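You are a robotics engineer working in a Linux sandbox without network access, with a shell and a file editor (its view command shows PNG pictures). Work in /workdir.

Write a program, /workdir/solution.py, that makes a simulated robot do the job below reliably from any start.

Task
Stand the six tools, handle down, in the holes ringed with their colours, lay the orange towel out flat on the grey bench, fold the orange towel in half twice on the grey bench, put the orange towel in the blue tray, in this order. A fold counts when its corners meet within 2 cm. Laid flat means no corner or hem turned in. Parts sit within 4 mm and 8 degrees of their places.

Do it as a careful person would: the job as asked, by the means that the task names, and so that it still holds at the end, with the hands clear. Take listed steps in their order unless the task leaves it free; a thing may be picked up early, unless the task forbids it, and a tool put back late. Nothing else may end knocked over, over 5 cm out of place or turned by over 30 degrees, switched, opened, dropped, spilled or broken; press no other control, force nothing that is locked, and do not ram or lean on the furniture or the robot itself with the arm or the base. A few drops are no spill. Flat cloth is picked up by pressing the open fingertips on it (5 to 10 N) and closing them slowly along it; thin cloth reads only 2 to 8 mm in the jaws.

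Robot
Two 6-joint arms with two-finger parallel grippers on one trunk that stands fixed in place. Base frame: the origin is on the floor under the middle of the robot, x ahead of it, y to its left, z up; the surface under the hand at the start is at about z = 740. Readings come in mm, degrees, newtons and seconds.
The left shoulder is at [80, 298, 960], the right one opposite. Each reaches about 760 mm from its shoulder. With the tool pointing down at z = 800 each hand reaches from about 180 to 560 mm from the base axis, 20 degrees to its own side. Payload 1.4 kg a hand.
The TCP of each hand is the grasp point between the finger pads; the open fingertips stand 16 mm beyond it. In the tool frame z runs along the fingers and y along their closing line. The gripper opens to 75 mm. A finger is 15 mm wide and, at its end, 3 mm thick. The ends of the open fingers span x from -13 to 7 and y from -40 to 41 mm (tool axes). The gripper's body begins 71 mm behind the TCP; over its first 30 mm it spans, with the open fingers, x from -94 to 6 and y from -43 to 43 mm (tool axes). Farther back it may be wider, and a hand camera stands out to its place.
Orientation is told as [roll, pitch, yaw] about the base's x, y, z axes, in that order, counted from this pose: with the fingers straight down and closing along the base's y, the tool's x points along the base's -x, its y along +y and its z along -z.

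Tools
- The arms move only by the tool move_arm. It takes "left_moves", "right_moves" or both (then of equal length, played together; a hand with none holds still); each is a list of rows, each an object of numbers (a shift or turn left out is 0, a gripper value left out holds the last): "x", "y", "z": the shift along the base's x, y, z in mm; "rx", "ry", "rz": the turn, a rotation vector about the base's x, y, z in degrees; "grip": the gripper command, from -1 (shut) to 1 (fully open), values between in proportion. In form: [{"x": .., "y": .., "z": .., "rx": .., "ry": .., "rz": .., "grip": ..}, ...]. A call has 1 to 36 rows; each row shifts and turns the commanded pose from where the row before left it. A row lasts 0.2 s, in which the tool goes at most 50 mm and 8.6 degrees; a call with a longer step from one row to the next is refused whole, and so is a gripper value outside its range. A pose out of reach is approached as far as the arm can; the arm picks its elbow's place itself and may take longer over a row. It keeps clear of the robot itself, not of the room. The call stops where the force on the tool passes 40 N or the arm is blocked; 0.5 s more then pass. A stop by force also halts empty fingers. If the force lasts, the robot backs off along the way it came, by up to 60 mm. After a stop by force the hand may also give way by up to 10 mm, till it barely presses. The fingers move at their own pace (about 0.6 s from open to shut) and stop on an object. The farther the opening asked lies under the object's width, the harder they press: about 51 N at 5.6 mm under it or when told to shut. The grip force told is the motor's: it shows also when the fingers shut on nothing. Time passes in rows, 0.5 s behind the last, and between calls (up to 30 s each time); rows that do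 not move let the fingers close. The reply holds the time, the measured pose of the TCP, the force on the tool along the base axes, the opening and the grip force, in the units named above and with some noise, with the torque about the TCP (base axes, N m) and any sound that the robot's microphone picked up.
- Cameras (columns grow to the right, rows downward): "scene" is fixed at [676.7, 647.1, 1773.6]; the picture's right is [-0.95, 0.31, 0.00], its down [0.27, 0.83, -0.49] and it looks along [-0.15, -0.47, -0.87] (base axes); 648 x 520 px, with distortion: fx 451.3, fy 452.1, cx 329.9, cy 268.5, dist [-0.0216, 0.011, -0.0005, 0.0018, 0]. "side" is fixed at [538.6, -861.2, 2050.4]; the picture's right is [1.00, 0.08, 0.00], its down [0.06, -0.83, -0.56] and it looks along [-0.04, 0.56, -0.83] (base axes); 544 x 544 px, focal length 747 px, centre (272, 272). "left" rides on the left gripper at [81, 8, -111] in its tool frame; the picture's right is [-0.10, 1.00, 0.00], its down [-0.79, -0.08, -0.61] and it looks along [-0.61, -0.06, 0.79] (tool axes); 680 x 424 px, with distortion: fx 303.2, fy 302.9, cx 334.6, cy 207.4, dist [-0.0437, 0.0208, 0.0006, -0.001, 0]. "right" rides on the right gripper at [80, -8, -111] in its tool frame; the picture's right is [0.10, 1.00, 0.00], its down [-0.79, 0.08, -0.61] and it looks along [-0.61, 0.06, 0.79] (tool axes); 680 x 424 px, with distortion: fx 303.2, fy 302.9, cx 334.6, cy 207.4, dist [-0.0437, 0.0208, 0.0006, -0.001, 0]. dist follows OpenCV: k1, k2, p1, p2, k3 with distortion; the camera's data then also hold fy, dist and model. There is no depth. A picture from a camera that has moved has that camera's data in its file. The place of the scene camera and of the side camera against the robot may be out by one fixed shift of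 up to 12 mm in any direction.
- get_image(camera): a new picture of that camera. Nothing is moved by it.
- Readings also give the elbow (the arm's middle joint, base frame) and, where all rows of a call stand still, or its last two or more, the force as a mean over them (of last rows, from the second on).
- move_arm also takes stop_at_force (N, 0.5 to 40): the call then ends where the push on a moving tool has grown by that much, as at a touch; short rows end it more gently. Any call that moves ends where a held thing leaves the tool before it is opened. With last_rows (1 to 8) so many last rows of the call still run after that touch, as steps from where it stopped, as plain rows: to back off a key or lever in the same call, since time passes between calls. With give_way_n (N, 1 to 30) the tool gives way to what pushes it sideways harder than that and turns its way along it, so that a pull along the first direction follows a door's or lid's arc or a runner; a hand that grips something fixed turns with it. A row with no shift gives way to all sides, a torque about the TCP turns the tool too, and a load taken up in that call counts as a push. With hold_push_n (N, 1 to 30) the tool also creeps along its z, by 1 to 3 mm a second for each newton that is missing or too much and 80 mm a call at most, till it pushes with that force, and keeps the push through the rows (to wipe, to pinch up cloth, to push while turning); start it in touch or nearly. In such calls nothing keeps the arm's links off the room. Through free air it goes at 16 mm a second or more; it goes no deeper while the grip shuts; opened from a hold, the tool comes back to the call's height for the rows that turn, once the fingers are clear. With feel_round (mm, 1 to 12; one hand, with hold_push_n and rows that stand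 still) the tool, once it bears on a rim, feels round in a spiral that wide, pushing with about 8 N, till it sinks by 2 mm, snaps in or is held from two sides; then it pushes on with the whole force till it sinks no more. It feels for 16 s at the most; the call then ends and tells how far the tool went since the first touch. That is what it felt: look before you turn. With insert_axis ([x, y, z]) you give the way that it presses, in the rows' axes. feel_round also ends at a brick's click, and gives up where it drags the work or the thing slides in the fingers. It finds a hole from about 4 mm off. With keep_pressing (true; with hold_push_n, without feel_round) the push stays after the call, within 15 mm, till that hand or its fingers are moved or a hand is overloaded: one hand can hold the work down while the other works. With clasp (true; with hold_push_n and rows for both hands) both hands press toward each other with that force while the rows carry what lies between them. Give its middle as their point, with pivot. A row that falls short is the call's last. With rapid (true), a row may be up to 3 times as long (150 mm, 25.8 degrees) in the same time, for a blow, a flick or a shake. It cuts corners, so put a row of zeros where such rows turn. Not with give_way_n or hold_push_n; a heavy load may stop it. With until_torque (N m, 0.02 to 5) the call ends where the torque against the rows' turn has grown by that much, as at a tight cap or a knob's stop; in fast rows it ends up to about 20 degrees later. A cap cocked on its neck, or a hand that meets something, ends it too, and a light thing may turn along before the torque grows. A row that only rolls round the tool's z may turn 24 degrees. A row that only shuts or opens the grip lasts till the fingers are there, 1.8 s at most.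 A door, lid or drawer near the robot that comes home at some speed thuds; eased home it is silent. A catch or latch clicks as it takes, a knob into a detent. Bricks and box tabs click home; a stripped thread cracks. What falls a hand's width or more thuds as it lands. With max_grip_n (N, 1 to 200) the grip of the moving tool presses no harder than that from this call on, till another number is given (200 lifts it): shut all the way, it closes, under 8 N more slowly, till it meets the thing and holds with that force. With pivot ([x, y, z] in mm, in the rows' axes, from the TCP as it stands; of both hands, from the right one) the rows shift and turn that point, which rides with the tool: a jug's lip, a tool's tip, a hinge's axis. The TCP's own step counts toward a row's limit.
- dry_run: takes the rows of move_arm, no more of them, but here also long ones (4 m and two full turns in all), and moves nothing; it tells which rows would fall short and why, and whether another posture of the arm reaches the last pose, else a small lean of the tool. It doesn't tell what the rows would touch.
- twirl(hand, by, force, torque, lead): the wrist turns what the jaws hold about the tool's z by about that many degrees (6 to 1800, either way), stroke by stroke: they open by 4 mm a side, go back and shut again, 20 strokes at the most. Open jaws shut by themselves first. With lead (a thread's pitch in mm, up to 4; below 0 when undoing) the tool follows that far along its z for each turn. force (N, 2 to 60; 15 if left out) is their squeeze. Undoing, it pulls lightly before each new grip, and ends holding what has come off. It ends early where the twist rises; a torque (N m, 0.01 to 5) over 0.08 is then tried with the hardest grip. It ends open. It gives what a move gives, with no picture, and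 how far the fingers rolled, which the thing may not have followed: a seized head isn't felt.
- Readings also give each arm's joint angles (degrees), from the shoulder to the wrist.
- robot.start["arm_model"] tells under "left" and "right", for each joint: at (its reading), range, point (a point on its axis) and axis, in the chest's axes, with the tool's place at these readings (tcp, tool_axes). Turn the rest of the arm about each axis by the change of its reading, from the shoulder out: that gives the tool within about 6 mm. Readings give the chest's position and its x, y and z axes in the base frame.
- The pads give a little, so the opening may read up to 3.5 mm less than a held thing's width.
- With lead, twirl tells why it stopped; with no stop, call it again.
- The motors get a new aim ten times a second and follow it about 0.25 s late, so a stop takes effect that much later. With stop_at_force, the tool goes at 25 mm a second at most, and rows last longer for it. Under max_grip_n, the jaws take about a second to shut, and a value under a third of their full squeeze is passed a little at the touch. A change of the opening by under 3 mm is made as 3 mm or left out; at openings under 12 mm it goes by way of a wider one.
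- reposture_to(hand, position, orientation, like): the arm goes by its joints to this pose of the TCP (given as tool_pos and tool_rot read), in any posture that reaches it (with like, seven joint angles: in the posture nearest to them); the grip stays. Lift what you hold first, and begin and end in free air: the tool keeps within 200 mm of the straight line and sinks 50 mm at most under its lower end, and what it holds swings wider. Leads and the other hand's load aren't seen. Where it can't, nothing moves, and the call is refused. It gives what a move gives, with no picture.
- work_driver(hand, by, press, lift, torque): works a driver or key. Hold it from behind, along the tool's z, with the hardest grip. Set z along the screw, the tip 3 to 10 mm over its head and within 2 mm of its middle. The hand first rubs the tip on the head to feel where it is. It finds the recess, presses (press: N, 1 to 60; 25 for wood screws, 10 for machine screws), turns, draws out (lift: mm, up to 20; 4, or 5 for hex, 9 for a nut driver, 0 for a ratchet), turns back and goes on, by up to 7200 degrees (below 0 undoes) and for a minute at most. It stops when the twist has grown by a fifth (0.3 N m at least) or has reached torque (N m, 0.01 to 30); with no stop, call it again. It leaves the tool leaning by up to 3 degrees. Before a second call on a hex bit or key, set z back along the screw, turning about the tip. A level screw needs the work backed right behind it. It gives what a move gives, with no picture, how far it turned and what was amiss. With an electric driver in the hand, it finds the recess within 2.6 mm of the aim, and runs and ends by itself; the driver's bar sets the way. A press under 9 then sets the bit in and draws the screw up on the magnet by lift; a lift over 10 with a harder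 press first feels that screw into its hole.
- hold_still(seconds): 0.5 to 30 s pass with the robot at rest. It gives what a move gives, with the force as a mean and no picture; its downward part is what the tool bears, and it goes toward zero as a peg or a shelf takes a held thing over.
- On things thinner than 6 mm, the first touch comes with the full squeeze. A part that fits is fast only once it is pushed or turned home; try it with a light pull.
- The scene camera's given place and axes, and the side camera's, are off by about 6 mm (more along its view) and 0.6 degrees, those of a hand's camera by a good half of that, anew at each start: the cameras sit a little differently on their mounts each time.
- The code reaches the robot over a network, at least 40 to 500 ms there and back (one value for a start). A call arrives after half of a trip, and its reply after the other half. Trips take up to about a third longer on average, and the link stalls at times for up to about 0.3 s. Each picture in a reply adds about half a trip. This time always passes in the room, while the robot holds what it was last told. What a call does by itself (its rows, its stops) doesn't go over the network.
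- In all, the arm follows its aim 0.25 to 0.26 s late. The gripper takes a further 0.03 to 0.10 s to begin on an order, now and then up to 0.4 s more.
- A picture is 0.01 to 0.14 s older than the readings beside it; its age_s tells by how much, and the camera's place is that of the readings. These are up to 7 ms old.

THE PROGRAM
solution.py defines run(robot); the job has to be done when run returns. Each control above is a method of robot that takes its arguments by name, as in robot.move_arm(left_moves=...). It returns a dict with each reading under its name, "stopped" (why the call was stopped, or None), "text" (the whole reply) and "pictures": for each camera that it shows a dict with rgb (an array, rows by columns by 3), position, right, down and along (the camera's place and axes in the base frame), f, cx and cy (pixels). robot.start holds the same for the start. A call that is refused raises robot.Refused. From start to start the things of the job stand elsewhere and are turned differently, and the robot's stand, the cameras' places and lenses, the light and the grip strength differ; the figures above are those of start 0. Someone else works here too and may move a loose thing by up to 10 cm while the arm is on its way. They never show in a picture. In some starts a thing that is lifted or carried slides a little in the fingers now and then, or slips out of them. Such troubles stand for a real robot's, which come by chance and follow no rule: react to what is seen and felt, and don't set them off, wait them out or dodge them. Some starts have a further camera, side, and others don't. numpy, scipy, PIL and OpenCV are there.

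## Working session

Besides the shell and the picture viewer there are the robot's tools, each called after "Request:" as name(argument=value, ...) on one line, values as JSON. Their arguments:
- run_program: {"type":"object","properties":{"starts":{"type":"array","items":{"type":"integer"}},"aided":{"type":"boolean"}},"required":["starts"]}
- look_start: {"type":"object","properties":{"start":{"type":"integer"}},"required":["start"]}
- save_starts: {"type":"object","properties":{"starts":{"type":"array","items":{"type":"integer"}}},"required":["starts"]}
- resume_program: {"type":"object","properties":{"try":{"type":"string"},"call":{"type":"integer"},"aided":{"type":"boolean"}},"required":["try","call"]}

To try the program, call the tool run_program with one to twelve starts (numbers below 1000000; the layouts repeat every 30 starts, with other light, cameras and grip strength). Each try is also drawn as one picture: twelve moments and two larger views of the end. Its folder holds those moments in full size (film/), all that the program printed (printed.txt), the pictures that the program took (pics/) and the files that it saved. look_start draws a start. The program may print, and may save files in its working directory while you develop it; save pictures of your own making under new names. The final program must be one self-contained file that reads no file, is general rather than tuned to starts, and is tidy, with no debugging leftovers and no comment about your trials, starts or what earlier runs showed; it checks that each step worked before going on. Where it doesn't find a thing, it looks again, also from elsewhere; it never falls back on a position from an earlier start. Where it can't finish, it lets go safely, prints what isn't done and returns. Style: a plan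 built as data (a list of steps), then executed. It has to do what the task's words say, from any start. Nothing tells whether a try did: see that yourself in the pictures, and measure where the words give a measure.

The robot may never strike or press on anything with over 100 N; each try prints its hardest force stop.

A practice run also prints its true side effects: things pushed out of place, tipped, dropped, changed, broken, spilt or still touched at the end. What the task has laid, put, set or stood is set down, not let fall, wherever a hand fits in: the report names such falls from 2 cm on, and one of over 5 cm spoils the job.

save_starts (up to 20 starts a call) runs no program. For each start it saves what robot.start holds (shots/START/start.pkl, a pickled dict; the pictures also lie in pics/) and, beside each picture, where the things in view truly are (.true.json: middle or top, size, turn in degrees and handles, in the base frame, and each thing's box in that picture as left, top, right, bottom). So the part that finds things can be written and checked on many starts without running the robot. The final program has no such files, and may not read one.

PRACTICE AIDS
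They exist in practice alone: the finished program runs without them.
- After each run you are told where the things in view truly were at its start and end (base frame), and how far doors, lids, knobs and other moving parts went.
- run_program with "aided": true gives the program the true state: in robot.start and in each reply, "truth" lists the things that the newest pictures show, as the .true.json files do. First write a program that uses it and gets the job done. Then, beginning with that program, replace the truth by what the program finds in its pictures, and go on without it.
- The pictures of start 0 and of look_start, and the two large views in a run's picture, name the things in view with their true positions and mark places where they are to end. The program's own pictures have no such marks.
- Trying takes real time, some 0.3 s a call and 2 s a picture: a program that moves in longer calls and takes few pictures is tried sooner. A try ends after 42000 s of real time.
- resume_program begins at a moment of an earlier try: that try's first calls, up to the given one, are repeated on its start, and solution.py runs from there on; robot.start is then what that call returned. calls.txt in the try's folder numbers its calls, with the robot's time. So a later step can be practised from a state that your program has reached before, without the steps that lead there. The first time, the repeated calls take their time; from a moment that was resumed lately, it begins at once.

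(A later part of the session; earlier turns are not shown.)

```bash
cd /workdir/dev; cat src/40_arms.py src/65_reach.py
```

```text
# ---------------------------------------------------------------- arms

FULL_OPENING = 75.0
FINGERTIPS = np.array([[5.8, -39.0, 13.5], [5.8, 39.0, 13.5]])
# How far the command must lead each joint before it moves, upward and downward in angle.
FRICTION = np.array([[0.3, 1.5, 0.85, 1.3, 1.1, 0.85], [-0.3, -1.45, -1.35, -1.3, -1.1, -0.85]])
GEAR_PLAY = np.array([0.25, 0.0, 0.0, 0.0, 0.1, 0.1])
STIFFNESS = np.array([80.0, 80.0, 80.0, 10.0, 10.0, 10.0])  # N m for one radian
WRIST_LEAD = np.array([0.0, 0.0, 0.0, 0.6, 0.6, 0.6])  # rows by which the slow wrist is led
# Spread of an arm's errors: six joint offsets, the camera's shift and turn, the wrist's sag.
ARM_ERROR_SPREAD = np.array([1.0, 1.0, 1.2, 2.0, 2.0, 2.0, 3.5, 3.5, 3.5, 0.35, 0.35, 0.35, 0.4])

# Cuts through a finger: tool z, the x of its slanting edge, its thickness.
FINGER_CUTS = ((16, -7, 3), (-10, -29, 9), (-32, -49, 15), (-42, -65, 19), (-55, -95, 24), (-70, -97, 27))


def box_corners(low, high):
    return np.array([[x, y, z] for x in (low[0], high[0]) for y in (low[1], high[1]) for z in (low[2], high[2])], float)


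def gripper_parts(opening):
    """Convex parts of the hand, each by its corners in the tool's frame."""
    parts = [box_corners((-94, -43, -101), (6, 43, -71)), box_corners((-80, -35, -200), (-8, 35, -101)), box_corners((72, -20, -134), (96, 20, -109))]
    for side in (-1, 1):
        cuts = [[(x, side * (opening / 2 + y), z) for x in (7, edge) for y in (0, thickness)] for z, edge, thickness in FINGER_CUTS]
        parts += [np.array(a + b, float) for a, b in zip(cuts, cuts[1:])]
    return parts


@lru_cache(maxsize=None)
def gripper_points(opening, count=5):
    """Points all over the hand, in the tool's frame."""
    pairs = [(a, b) for part in gripper_parts(opening) for k, a in enumerate(part) for b in part[k + 1:]]
    return np.unique(np.round([a + s * (b - a) for a, b in pairs for s in np.linspace(0, 1, count)]), axis=0)


def body_of(side, pose, opening):
    """Centres and radii of balls that cover the hand and its arm."""
    q = inverse(side, *pose)
    (shoulder, elbow, pitch, wrist), _ = arm_chain(side, q)
    crook = elbow + rz(q[0]) @ ry(q[1] + q[2]) @ [-60, 0, 0]
    motor = wrist + rz(q[0]) @ ry(q[1:4].sum()) @ [-66, 0, 0]
    links = [(shoulder + elbow) / 2, elbow, *np.linspace(crook, pitch, 5), wrist, motor]
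    hand = pose[0] + gripper_points(5 * round(opening / 5), 3) @ pose[1].T
    return np.vstack([links, hand]), np.append([35, 45, 40, 36, 36, 38, 50, 42, 46], np.zeros(len(hand)))


class Arm:
    """One arm: what it reads, what it was told, and its calibration."""

    def __init__(self, name, start):
        self.name, self.side = name, SIDES[name]
        self.errors = np.zeros(len(ARM_ERROR_SPREAD))
        self.q, self.way = None, np.zeros(6)
        self.read(start)
        self.aim = self.q.copy()
        p, R = forward(self.side, self.q)
        C, axes = camera_pose(start['pictures'][name])
        self.given_mount = R.T @ (C - p), R.T @ axes

    def read(self, reply):
        R = Rotation.from_euler('xyz', reply[self.name + '_tool_rot'], degrees=True).as_matrix() @ hand_axes(0)
        self.note(inverse(self.side, np.array(reply[self.name + '_tool_pos']), R))
        self.width, self.posture = reply[self.name + '_gripper_width'], list(reply[self.name + '_joint angles'])
        self.force = np.array(reply.get(self.name + '_mean force', reply[self.name + '_ft_force']))

    def read_picture(self, picture):
        C, axes = camera_pose(picture)
        R = axes @ self.given_mount[1].T
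        self.note(inverse(self.side, C - R @ self.given_mount[0], R))

    def note(self, q):
        if self.q is not None:
            self.way = np.clip(self.way + (q - self.q) / np.maximum(GEAR_PLAY, 0.2), -1, 1)
        self.q = q

    def true_joints(self, q, way=0.0, errors=None):
        errors = self.errors if errors is None else errors
        reach = UPPER_ARM * np.sin(np.radians(q[1])) + FOREARM * np.sin(np.radians(q[1] + q[2] - ELBOW_BEND))
        sag = np.array([0, 0.0013 * (reach - 300), 0, (0.9 + errors[12]) * np.sin(np.radians(q[1:4].sum())), 0, 0])
        return q + errors[:6] + sag - GEAR_PLAY * way

    def joints_for(self, pose):
        q = inverse(self.side, *pose)
        return 2 * q - self.true_joints(q)

    def slack(self, pose):
        q = self.joints_for(pose)
        return slack(q) if q[2] > ELBOW_BEND + 3 else q[2] - 24 - length(forward(self.side, self.true_joints(q))[0] - pose[0]) / 3

    @property
    def pose(self):
        return forward(self.side, self.true_joints(self.q, self.way))

    def mount(self, errors=None):
        return nudged(self.given_mount, (self.errors if errors is None else errors)[6:12])

    def camera(self, pose=None, errors=None):
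        (p, R), (C, axes) = pose or self.pose, self.mount(errors)
        return p + R @ C, R @ axes

    def tool_for(self, camera):
        C, axes = self.mount()
        R = camera[1] @ axes.T
        return camera[0] - R @ C, R

    def hide_gripper(self, view):
        """Marks the fingers and the gripper's body as not to be read in this hand's picture."""
        half = self.width / 2
        parts = [[(x, y, z) for x, z in ((9, -69), (-90, -69), (9, -90)) for y in (-60, 60)]]
        for s in (-1, 1):
            parts.append([(x, s * (half + y), z) for x, z, thick in ((8, 17, 4), (-5, 17, 4), (8, -8, 7), (-22, -8, 7)) for y in (-0.5, thick)])
            parts.append([(x, s * (half + y), z) for x, z, thick in ((8, -8, 7), (-22, -8, 7), (9, -50, 19), (9, -70, 21), (-72, -70, 21))
                          for y in (-0.5, thick)])
        for part in parts:
            hull = cv2.convexHull(np.round(view.project(part, self.mount())).astype(np.int32))
            cv2.fillConvexPoly(view.free, hull, 0)
        view.free = cv2.erode(view.free, np.ones((3, 3)))

    def lean_for(self, q, force):
        """How far the command must lie beyond the joints for the tool to push with this force."""
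        return np.degrees(np.degrees(jacobian(self.side, q)[:3].T @ force / 1000) / STIFFNESS)

    def aims(self, track):
        """Commands, one for each row, that take the joints along a track in spite of their friction."""
        where, lead, out = self.q.copy(), np.clip(self.aim - self.q, FRICTION[1], FRICTION[0]), []
        for k, q in enumerate(track):
            step = q - where
            moves = abs(step) > 0.12
            lead = np.where(moves, np.where(step > 0, FRICTION[0], FRICTION[1]), lead)
            where = np.where(moves, q, where)
            out.append(where + lead + WRIST_LEAD * (track[min(k + 1, len(track) - 1)] - q))
        return out


def pose_between(a, b, share):
    return a[0] + share * (b[0] - a[0]), turn(share * turn_of(b[1] @ a[1].T)) @ a[1]


class Rig:
    """Both arms and all cameras."""

    def __init__(self, robot):
        self.robot = robot
        self.arms = {name: Arm(name, robot.start) for name in SIDES}
        self.left, self.right = self.arms['left'], self.arms['right']
        self.fixed = {name: camera_pose(p) for name, p in robot.start['pictures'].items() if name not in SIDES}
        self.stopped = None

    def other(self, arm):
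        return self.right if arm is self.left else self.left

    def look(self, name):
        picture = self.robot.get_image(camera=name)['pictures'][name]
        if name in self.fixed:
            return View(name, picture, self.fixed[name])
        arm = self.arms[name]
        arm.read_picture(picture)
        view = View(name, picture, arm.camera())
        view.joints = arm.q, arm.way
        arm.hide_gripper(view)
        return view

    def play(self, aims, grips=None, rest=0, **options):
        """Sends joint commands, a list for each arm, as rows; grips lists an opening (mm) or None for each of them.

        Commands that the robot finds out of reach are left out."""
        grips, count = grips or {}, len(next(iter(aims.values())))
        rows, owners = {arm: [] for arm in aims}, []
        last = {arm: forward(arm.side, arm.aim) for arm in aims}
        for k in range(count):
            poses = {arm: forward(arm.side, aims[arm][k]) for arm in aims}
            steps = {arm: np.append(poses[arm][0] - last[arm][0], turn_of(poses[arm][1] @ last[arm][1].T)) for arm in aims}
            parts = 1 + int(max(max(length(s[:3]) / 49, length(s[3:]) / 8.5) for s in steps.values()) / (3 if options.get('rapid') else 1))
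            for arm in aims:
                row = dict(zip(('x', 'y', 'z', 'rx', 'ry', 'rz'), (steps[arm] / parts).tolist()))
                if arm in grips and grips[arm][k] is not None:
                    row['grip'] = float(np.clip(2 * grips[arm][k] / FULL_OPENING - 1, -1, 1))
                rows[arm] += [row] * parts
            last, owners = poses, owners + [k] * parts
        for first in range(0, len(owners) + rest, 36):
            reply = self.robot.move_arm(**{arm.name + '_moves': (rows[arm] + [{}] * rest)[first:first + 36] for arm in aims}, **options)
            self.take(reply)
            short = [int(number) for key in reply if 'out of reach' in key for number in re.findall(r'\d+', str(reply[key]))[:1]]
            if self.stopped or short:
                break
        for arm in aims:
            arm.aim = arm.q.copy() if self.stopped or short else aims[arm][-1]
        if short and not self.stopped:
            for arm in aims:
                self.restate(arm)
            k = owners[min(first + min(short), len(owners)) - 1] + 2
            if k < count:
                return self.play({arm: aims[arm][k:] for arm in aims}, {arm: grips[arm][k:] for arm in grips}, rest, **options)
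        return not self.stopped

    def take(self, reply):
        self.stopped = reply['stopped']
        for arm in self.arms.values():
            arm.read(reply)

    def restate(self, arm):
        """Rows only tell changes; this gives an arm's command anew as a whole."""
        p, R = forward(arm.side, arm.aim)
        angles = Rotation.from_matrix(R @ hand_axes(0).T).as_euler('xyz', degrees=True)
        try:
            self.take(self.robot.reposture_to(hand=arm.name, position=p.tolist(), orientation=angles.tolist(), like=arm.posture))
        except self.robot.Refused as refusal:
            print('The %s arm keeps its command: %s' % (arm.name, refusal))
            LOG('TROUBLE refused', refusal)

    def tracks(self, paths, speed, straight=True):
        """Joint tracks, row by row, through the waypoints of each arm; all arms pass their waypoints together, with no speed given one in each row."""
        poses = {arm: [arm.pose, *path] for arm, path in paths.items()}
        joints = {arm: np.array([arm.joints_for(pose) for pose in poses[arm]]) for arm in paths}
        rows = np.max([[1 + int(max(length(b[0] - a[0]) / (0.2 * speed), length(turn_of(b[1] @ a[1].T)) / 6.5, abs(step).max() / 7)) if speed else 1
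                        for a, b, step in zip(poses[arm], poses[arm][1:], np.diff(joints[arm], axis=0))] for arm in paths], axis=0)
        legs = [(k, (row + 1) / count) for k, count in enumerate(rows) for row in range(count)]
        return {arm: [arm.joints_for(pose_between(poses[arm][k], poses[arm][k + 1], s)) if straight else q[k] + s * (q[k + 1] - q[k]) for k, s in legs]
                for arm, q in joints.items()}

    def move(self, paths, speed=160.0, straight=True, openings=None, rest=1, push=None):
        """Moves the arms through their waypoints, setting the openings at the outset and pushing as told all along."""
        aims, options = {}, {} if speed else {'rapid': True}
        for arm, track in self.tracks(paths, speed, straight).items():
            track = [np.clip(q, [-170, -80, 20, -86, -86, -116], [170, 115, 172, 86, 86, 116]) for q in track]
            aims[arm] = [a + (0 if push is None else arm.lean_for(q, push)) for a, q in zip(arm.aims(track), track)]
        grips = {arm: [opening] * len(aims[arm]) for arm, opening in (openings or {}).items()}
        return self.play(aims, grips, rest, **options)

    def grip(self, arms, openings, rest=0, **options):
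        """Takes the fingers through a list of openings, one for each row, with the arms at rest."""
        return self.play({arm: [arm.aim] * len(openings) for arm in arms}, {arm: openings for arm in arms}, rest, **options)

    def settle(self, goals, tolerance=1.5, point=np.zeros(3), weights=(1, 1, 1), tries=5, swing=True):
        """Works the joints free of their friction until a point of each tool is at its goal; tells the largest miss."""
        for attempt in range(tries + 1):
            aims, worst = {}, 0.0
            for arm, goal in goals.items():
                p, R = arm.pose
                miss = np.append((goal[0] + goal[1] @ point - p - R @ point) * weights, turn_of(goal[1] @ R.T))
                worst = max(worst, length(miss[:3]))
                if length(miss[:3]) < tolerance and length(miss[3:]) < 1.5 + tolerance / 2:
                    continue
                J = jacobian(arm.side, arm.q)
                J[:3] = (J[:3] + np.radians(np.cross(J[3:].T, R @ point)).T) * np.array(weights)[:, None]
                free, scale = np.array([swing] + [True] * 5), np.array([1, 1, 1, 0.6, 0.6, 0.6])
                for _ in range(2):
                    A = J * scale[:, None] * free
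                    step = np.linalg.solve(A.T @ A + np.diag([0.6, 0.6, 0.6, 0.05, 0.05, 0.02]), A.T @ (miss * scale))
                    free = abs(step) > [0.12, 0.15, 0.15, 0.05, 0.05, 0.3]
                lead = arm.aim - arm.q
                needed = np.where(step > 0, FRICTION[0], FRICTION[1]) * 0.9
                needed = np.where(lead / needed > 0.75, lead, needed)
                aims[arm] = [arm.q + np.where(free, step + needed, 0.6 * lead)]
            if not aims or attempt == tries:
                break
            self.play(aims, rest=2)
        return worst


# ---------------------------------------------------------------- choosing poses and ways that are clear

ROOM_WANTED, SLACK_WANTED = 9.0, 7.0


def tips_at(point, R):
    """The pose in which the ends of the fingers are at this point, with their lowest corner at its height."""
    return point - 16 * R[:, 2] + 7 * abs(R[2, 0]) * UP, R


def tips_of(pose):
    return pose[0] - tips_at(np.zeros(3), pose[1])[0]


def yaw_of(R):
    """The heading that the hand has once it is set upright."""
    return wrap(heading((swing_onto(R[:, 2], -UP) @ R)[:, 1]) - 90)


def cheapest(scene, arm, options, opening, other, lifts=(0,), but=None):
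    """The cost and pose of the best of the options (cost, pose); want of reach or room, at each of the lifts, adds to the cost."""
    best = (np.inf, None)
    for cost, pose in sorted(options, key=lambda option: option[0]):
        if cost >= best[0]:
            break
        cost += 10 * max(SLACK_WANTED - min(arm.slack(raised(pose, lift)) for lift in lifts), 0) ** 1.5 + 6 * max(abs(arm.joints_for(pose)[4]) - 55, 0)
        if cost < best[0]:
            cost += 6 * max(ROOM_WANTED - min(scene.room(arm, raised(pose, lift), opening, other, but) for lift in lifts), 0) ** 1.5
            best = min(best, (cost, pose), key=lambda b: b[0])
    return best


def nearest_pose(scene, arm, point, R, opening, other=None, last=None):
    """The cost and pose with the fingertips at the point that is turned least from R, and from the last one, yet in reach and clear."""
    out, options = heading(point - arm_base(arm.side)), []
    for lean in range(-16, 90, 8):
        for roll in (0, -15, 15, -30, 30):
            tilt = turn(roll * along(out)) @ turn(-lean * along(out + 90))
            for swerve in range(-90, 91, 15):
                axes = tilt @ rz(swerve) @ R
                change = 0 if last is None else np.degrees(np.arccos(np.clip((np.trace(axes @ last.T) - 1) / 2, -1, 1)))
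                options.append((abs(swerve) + 0.5 * abs(lean) + 0.8 * abs(roll) + 0.3 * change, tips_at(point, axes)))
    return cheapest(scene, arm, options, opening, other)


def free_pose(scene, arm, *wish):
    cost, pose = nearest_pose(scene, arm, *wish)
    if cost > 400:
        raise Failure('the %s hand has no room or reach there' % arm.name)
    return pose


def holds_cloth(arm):
    return 1.0 < arm.width < 22


def find_way(scene, goals, openings):
    """The room to spare and the waypoints of a way that is high and wide enough to be clear."""
    rig = scene.rig
    widths = {arm: max(arm.width, openings.get(arm, 0)) for arm in goals}
    best = (-np.inf, None)
    for height, apart in ((70, 0), (70, 50), (130, 0), (130, 60), (200, 0), (200, 100), (270, 0), (270, 140)):
        paths = {arm: [] for arm in goals}
        for arm, goal in goals.items():
            other = rig.other(arm)
            for pose, beside in ((arm.pose, other.pose), (goal, goals.get(other, other.pose))):
                tips = tips_of(pose)
                away = apart * along(heading(tips - tips_of(beside))) * (length(tips - tips_of(beside)) < 350)
                paths[arm].append(nearest_pose(scene, arm, at_height(tips + away, max(tips[2], BENCH + height)), pose[1], widths[arm])[1])
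            paths[arm].append(goal)
        poses = {arm: [forward(arm.side, arm.true_joints(q)) for q in track] for arm, track in rig.tracks(paths, 160, straight=False).items()}
        rooms = [min(scene.room(arm, poses[arm][k], widths[arm], poses[rig.other(arm)][k] if len(goals) > 1 else rig.other(arm).pose) for arm in goals)
                 for k in range(len(next(iter(poses.values()))))]
        best = max(best, (min(rooms) - min(rooms[0], rooms[-1], 2 * ROOM_WANTED), paths), key=lambda b: b[0])
        if best[0] > -3:
            break
    LOG('   travel', height, apart, best[0], min(rooms))
    return best


def travel(scene, goals, openings=None, rest=3):
    """Takes hands to their goals; if there is no clear way, empty hands first go to their rest, one after the other."""
    rig, openings = scene.rig, openings or {}
    spare, paths = find_way(scene, goals, openings)
    idle = [arm for arm in rig.arms.values() if not holds_cloth(arm)]
    while spare < -12 and idle:
        ways = {arm: find_way(scene, {arm: rest_pose(arm)}, {}) for arm in idle}
        arm = max(idle, key=lambda arm: ways[arm][0])
        idle.remove(arm)
        rig.move(ways[arm][1], straight=False, rest=2)
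        spare, paths = find_way(scene, goals, openings)
    if spare < -25:
        raise Failure('there is no clear way for the arms')
    if not rig.move(paths, straight=False, openings=openings, rest=rest) or rest and any(length(arm.pose[0] - goal[0]) > 70 for arm, goal in goals.items()):
        raise Failure('an arm does not get through')


def free_poses(scene, places, last):
    """Free poses for hands that are to be at their places at the same time; last gives both hands' poses before."""
    poses = dict(last)
    for checked in (False, True) if len(places) > 1 else (True,):
        for arm, place in places.items():
            poses[arm] = free_pose(scene, arm, *place, arm.width, poses[scene.rig.other(arm)] if checked else None, last[arm][1])
    return poses


def carry(scene, ways, speed=130.0, rest=1):
    """Takes the fingertips straight through points, each with the axes that the hand should have there."""
    rig = scene.rig
    last = {arm: arm.pose for arm in rig.arms.values()}
    ways = {arm: [(tips_of(arm.pose), arm.pose[1])] + way for arm, way in ways.items()}
    paths = {arm: [] for arm in ways}
    for k in range(1, len(next(iter(ways.values())))):
        steps = 1 + bool(speed) * int(max(max(length(way[k][0] - way[k - 1][0]) / 110, length(turn_of(way[k][1] @ way[k - 1][1].T)) / 40) for way in ways.values()))
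        for share in np.arange(1, steps + 1) / steps:
            last = free_poses(scene, {arm: pose_between(way[k - 1], way[k], share) for arm, way in ways.items()}, last)
            for arm in ways:
                paths[arm].append(last[arm])
    LOG('   carry', {arm.name[0]: ' '.join('%d/%d/%d/%d' % (yaw_of(p[1]), np.degrees(np.arccos(np.clip(-p[1][2, 2], -1, 1))), arm.slack(p), scene.room(arm, p, arm.width, paths[rig.other(arm)][k] if len(paths) > 1 else None)) for k, p in enumerate(path)) for arm, path in paths.items()})
    return rig.move(paths, speed, rest=rest)
```

```bash
cd /workdir/dev; cat src/70_cloth.py src/72_tray.py
```

```text
# ---------------------------------------------------------------- handling cloth

TOWEL_LENGTH, TOWEL_WIDTH, LAYER = 408.0, 298.0, 6.0
# A tip is pinched along its middle line, with the outer finger on the bench beside it.
TIP_OPENING, TIP_DEPTH = 60.0, 47.0
SLIDE_REACH = 612.0


def pinch(rig, grips, opening, force=4.0):
    """Presses the open fingertips on the cloth, closes them slowly along it, and checks that they hold some.

    grips gives each arm's poses in touch with the bench, as it begins to close and as it ends."""
    poses = {arm: pose for arm, (pose, _) in grips.items()}
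    rig.move({arm: [raised(pose, 24)] for arm, pose in poses.items()}, speed=110, openings=dict.fromkeys(grips, opening), rest=2)
    rig.settle({arm: raised(pose, 24) for arm, pose in poses.items()}, 1.6, 16 * UP, (1, 1, 0.3), tries=3)
    rig.move({arm: [raised(pose, 3)] for arm, pose in poses.items()}, speed=45, rest=1)
    LOG('  low', *[x for arm, pose in poses.items() for x in (tips_of(arm.pose) - tips_of(pose), arm.force)])
    for _ in range(3):
        widths = np.append(np.linspace(min(max(arm.width for arm in grips), opening), 13, 9), 0)
        aims = {}
        for arm, grip in grips.items():
            track = [arm.joints_for(raised(pose_between(*grip, 1 - w / opening), 1)) for w in np.append(widths[0], widths)]
            aims[arm] = [a + arm.lean_for(q, -(force + 0.3 * (k % 2)) * UP) for k, (a, q) in enumerate(zip(arm.aims(track), track))]
        if rig.play(aims, dict.fromkeys(grips, [None, None, *widths[1:]]), rest=3):
            break
    LOG('  shut', *[x for arm, (_, pose) in grips.items() for x in (tips_of(arm.pose) - tips_of(pose), arm.force, arm.width)], CORNERS())
    check_holding(grips)


def slide(scene, strokes, force=1.5):
    """Presses the shut fingertips lightly on the cloth and slides them; strokes lists each hand's points, with the axes that it should have there."""
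    rig, stages = scene.rig, []
    poses = {arm: tips_at(*strokes[arm][0]) if arm in strokes else arm.pose for arm in rig.arms.values()}
    for places in zip(*strokes.values()):
        poses = free_poses(scene, dict(zip(strokes, places)), poses)
        stages.append({arm: poses[arm] for arm in strokes})
    LOG('   stages', {arm.name[0]: ' '.join('%d/%d/%d/%d' % (yaw_of(p[1]), np.degrees(np.arccos(np.clip(-p[1][2, 2], -1, 1))), arm.slack(p), scene.room(arm, p, 0, s.get(rig.other(arm)))) for s in stages for p in [s[arm]]) for arm in strokes})
    first, last = stages[0], stages[-1]
    travel(scene, {arm: raised(pose, 32) for arm, pose in first.items()}, dict.fromkeys(first, 0), rest=2)
    rig.settle({arm: raised(pose, 24) for arm, pose in first.items()}, 3.0, 16 * UP, (1, 1, 0.3), tries=2)
    rig.move({arm: [raised(pose, -2)] for arm, pose in first.items()}, speed=45, rest=3, push=-force * UP)
    LOG('  pressed', force, *[x for arm, pose in first.items() for x in (arm.name[0], tips_of(arm.pose) - tips_of(pose), arm.force)], CORNERS())
    offsets = {arm: tips_of(arm.pose) - tips_of(pose) for arm, pose in first.items()}
    leads = dict.fromkeys(first, np.zeros(3))
    for stage in stages[1:] + [last] * 5:
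        rig.move({arm: [(p + offsets[arm] + leads[arm], R)] for arm, (p, R) in stage.items()}, speed=45, rest=2, push=-force * UP)
        misses = {arm: at_height(tips_of(pose) + offsets[arm] - tips_of(arm.pose), 0) for arm, pose in stage.items()}
        LOG('  slid', *[x for arm in stage for x in (arm.name[0], 'miss', tips_of(stage[arm]) + offsets[arm] - tips_of(arm.pose), arm.force)], CORNERS())
        if stage is last:
            misses = {arm: miss for arm, miss in misses.items() if miss @ unit(strokes[arm][-1][0] - strokes[arm][-2][0]) > 3}
        if not misses:
            break
        leads.update({arm: leads[arm] + miss * min(1.2 if stage is last else 0.7, 9 / length(miss)) for arm, miss in misses.items()})
    rig.move({arm: [raised(arm.pose, 45)] for arm in first}, speed=80, rest=0)


def check_holding(arms):
    for arm in arms:
        if not holds_cloth(arm):
            raise Failure('the towel is not in the %s hand' % arm.name)


def carry_cloth(scene, ways, speed=130.0, rest=1):
    done = carry(scene, ways, speed, rest)
    check_holding(ways)
    if not done:
        raise Failure('the arms were stopped: %s' % scene.rig.stopped)


def draw(scene, ways, speed=130.0, rest=1):
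    """Takes held tips through points, each given against the workplace with the heading in which the cloth runs from the hand."""
    origin = at_height(scene.workplace, BENCH)
    carry_cloth(scene, {arm: [(origin + point, rz(inward) @ scene.holds[arm]) for point, inward in way] for arm, way in ways.items()}, speed, rest)


def let_go(scene, ways, opening):
    """Opens the hands while they take their first step, and moves them on; ways lists each hand's shifts from where it is."""
    rig = scene.rig
    poses = {arm: arm.pose for arm in ways}
    rig.move({arm: [shifted(poses[arm], way[0])] for arm, way in ways.items()}, speed=60, openings=dict.fromkeys(ways, opening), rest=3)
    carry(scene, {arm: [(tips_of(poses[arm]) + shift, poses[arm][1]) for shift in way[1:]] for arm, way in ways.items()}, speed=90, rest=0)


def tip_pose(scene, arm, tip):
    """The cost and pose for pinching a tip, best with the hand's front toward its own side of the cloth."""
    point = tip.point + (TIP_DEPTH - TIP_OPENING / 2) * along(tip.inward) + floor_under(scene, tip.point) * UP
    options = [(abs(wrap(swerve, 180)) + 30 * (swerve > 90) + 0.4 * abs(lean), tips_at(point, hand_axes(tip.inward + 90 * arm.side + swerve, lean)))
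               for swerve in (*range(-50, 51, 10), *range(130, 231, 10)) for lean in (0, 8, 16, 22, 28, 33, 38, 43, -8, -16)]
    return cheapest(scene, arm, options, TIP_OPENING, scene.rig.other(arm).pose, (0, 70))


def floor_under(scene, point):
    """The height above the bench of what lies under a point."""
    on_board = (abs(scene.board.to_local(point)[:2]) < BOARD_HALF).all()
    return BOARD_TOP if on_board else TRAY_FLOOR * (abs(scene.tray.to_local(point)[:2]) < TRAY_HALF).all()


def take_tip(scene, arm, tip):
    """Looks at a tip from close by, pinches it and lifts it a little; tells whether it was a clean corner."""
    def pose_for(tip):
        cost, pose = tip_pose(scene, arm, tip)
        if cost > 160:
            raise Failure('the %s hand cannot get at the towel' % arm.name)
        return pose

    for _ in range(3):
        travel(scene, {arm: raised(pose_for(tip), 70)}, {arm: TIP_OPENING}, rest=4)
        if tip.flaw == SHAPELESS:
            break
        view = look(scene, arm.name)
        DUMP('tip', [view])
        footprint, sought = towel_footprint([view]), tip
        tip = footprint.tip_near(sought.point, 35) or footprint.end_toward(sought.inward + 180, sought.point)
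        LOG('  tip', arm.name, *sought, 'seen', *tip, CORNERS())
        if length(tip.point - sought.point) < 40:
            break
    pose = pose_for(tip)
    if length(turn_of(pose[1] @ arm.pose[1].T)) > 25:
        travel(scene, {arm: raised(pose, 70)}, rest=0)
    pinch(scene.rig, {arm: (pose, shifted(pose, 8 * along(tip.inward)))}, TIP_OPENING, 2.5 if tip.flaw == SHAPELESS else 4.0)
    scene.holds[arm] = hand_axes(90 * arm.side + wrap(yaw_of(pose[1]) - tip.inward + 90, 180))
    carry_cloth(scene, {arm: [(tips_of(pose) + 45 * UP + 20 * along(tip.inward), pose[1])]}, rest=0)
    return tip.flaw < 0.3 and arm.width < 5.6


def put_down(scene, arms):
    """Lowers what these hands hold onto the free bench, or failing that where they are, and lets go."""
    rig, arms = scene.rig, [arm for arm in arms if holds_cloth(arm)]
    if not arms:
        return
    both = all(map(holds_cloth, rig.arms.values()))
    ways = {}
    for arm in arms:
        tips = tips_of(arm.pose)
        place = at_height(scene.workplace + [np.clip(tips[0] - scene.workplace[0], 40 if both else 150, 260), 135 * arm.side * both], BENCH + 30)
        ways[arm] = [(at_height(place, max(tips[2], BENCH + 90)), arm.pose[1]), (place, hand_axes(yaw_of(arm.pose[1])))]
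    try:
        if not both:
            travel(scene, {rig.other(arms[0]): rest_pose(rig.other(arms[0]))}, rest=0)
        carry(scene, ways, speed=110)
        let_go(scene, dict.fromkeys(arms, [8 * UP, 110 * UP]), 45)
    except Failure as failure:
        LOG('TROUBLE put down', failure)
        drops = {arm: next((drop for drop in range(5, 500, 5) if scene.room(arm, raised(arm.pose, -drop), 45) < 20), 5) - 5 for arm in arms}
        rig.move({arm: [raised(arm.pose, -drop)] for arm, drop in drops.items()}, speed=80)
        rig.grip(arms, [45] * 3)


# ---------------------------------------------------------------- making room between the board and the tray

WALL_OPENING = 40.0


def find_tray(scene, views):
    """Finds the tray in the views or, failing that, from several places of the right hand."""
    for xy in ((450, -320), (330, -300), (560, -330), (450, -150), (450, -480), None):
        if fit_tray(scene, views):
            return
        views = [look(scene, 'right')] if xy and look_at(scene.rig, scene.rig.right, at_height(xy, BENCH), 430) else []
    raise Failure('the tray is not in view')


def wall_grip(scene, goal, towel):
    """The hand's pose, in the tray's frame, that takes a wall clear of the towel and can take it to the goal."""
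    tray, arm, options = scene.tray, scene.rig.right, []
    for normal, (out, half) in zip((0, 90, 180, 270), (TRAY_HALF, TRAY_HALF[::-1]) * 2):
        for s in np.arange(-120, 121, 20):
            point = (out - TRAY_WALL / 2) * along(normal) + s * along(normal + 90)
            near_towel = (length(towel.cells - tray.to_base(point)[:2]) < 45).any()
            options += [(0.15 * abs(s) + 0.6 * abs(lean) + 15 * (normal % 180 == 0) + 100 * near_towel, tips_at(point + 13 * UP, hand_axes(normal + yaw, lean)))
                        for yaw in (-90, 90) for lean in (0, 10, 20, 30, -10) if abs(s) < half - 25]
    for _, grip in sorted(options, key=lambda option: option[0]):
        poses = [raised(chain(frame, grip), lift) for frame in (tray.pose, goal) for lift in (0, 70)]
        if all(arm.slack(pose) > SLACK_WANTED for pose in poses) and all(scene.room(arm, pose, WALL_OPENING, but=tray) > 12 for pose in poses):
            return grip
    raise Failure('the hand cannot get at the tray')


def shift_tray(scene, goal, towel):
    """Slides the tray by its wall to the goal."""
    rig, arm, before = scene.rig, scene.rig.right, scene.tray.pose
    grip = wall_grip(scene, goal, towel)
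    travel(scene, {arm: raised(scene.tray.placed(grip), 70)}, {arm: WALL_OPENING}, rest=4)
    view = look(scene, 'right')
    DUMP('wall', [view])
    if not fit_tray(scene, [view]) or length(scene.tray.pose[0] - before[0]) > 20:
        raise Failure('the tray has moved')
    tray = scene.tray
    rig.move({arm: [raised(tray.placed(grip), 30)]}, speed=90, rest=2)
    rig.settle({arm: raised(tray.placed(grip), 30)}, 2.5, tries=2)
    rig.move({arm: [tray.placed(grip)]}, speed=50, rest=2)
    rig.grip([arm], [26, 13, 0], rest=2)
    LOG('  wall', arm.width, grip[0], goal[0], arm.force)
    if 0.8 < arm.width < 9:
        held = chain(undo(arm.pose), tray.pose)
        rig.move({arm: [raised(chain(goal, undo(held)), 2)]}, speed=60, rest=3)
        moved = chain(arm.pose, held)
        scene.tray = Tray(level_pose(moved[0], heading(moved[1][:, 0])))
        scene.tray_moved += np.append(moved[0][:2] - tray.pose[0][:2], wrap(scene.tray.yaw - tray.yaw))
    let_go(scene, {arm: [2 * UP, 70 * UP]}, 30)


def plan_workplace(scene):
    """Chooses where the towel is to lie; returns where the tray has to go for that, or None."""
    board, tray = scene.board.to_base(board_outline()), scene.tray
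    left, right = min(board[:, 1].min(), scene.stand.to_base(box_corners((STAND_X - 27, -110, 0), (STAND_X + 27, 110, 0)))[:, 1].min()), tray.corners[:, 1].max()
    half = TOWEL_WIDTH / 2
    y = min(left - half - 28, max(right + half + 62, 0))
    scene.workplace = np.array([np.clip(min(board[:, 0].min(), tray.corners[:, 0].min()) + 8, 245, 272), y])
    LOG('workplace', scene.workplace, left, right)
    if right > y - half - 45:
        return level_pose((tray.pose[0][0], min(y - half - 62 - TRAY_HALF[1], tray.pose[0][1])), 0)
    return None


def make_room(scene):
    """Sees to it that the towel has room to lie flat; returns fresh views of the bench."""
    rig = scene.rig
    for _ in range(4):
        views = overview(scene, [rig.left, rig.right])
        DUMP('over', views)
        find_tray(scene, views[1:3])
        goal = plan_workplace(scene)
        if goal is None:
            return views
        try:
            shift_tray(scene, goal, towel_footprint(views))
        except Failure as failure:
            LOG('TROUBLE', failure)
    raise Failure('the tray leaves no room for the towel')


def return_tray(scene):
    """Puts the tray back if it had to make much room."""
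    rig = scene.rig
    for _ in range(4):
        if length(scene.tray_moved[:2]) < 20 and abs(scene.tray_moved[2]) < 10:
            return
        views = overview(scene, [rig.right])
        find_tray(scene, views[:2])
        try:
            shift_tray(scene, level_pose(scene.tray.pose[0][:2] - scene.tray_moved[:2], scene.tray.yaw - scene.tray_moved[2]), towel_footprint(views, BENCH + 15))
        except Failure as failure:
            LOG('TROUBLE', failure)
    raise Failure('the tray is not back in its place')
```

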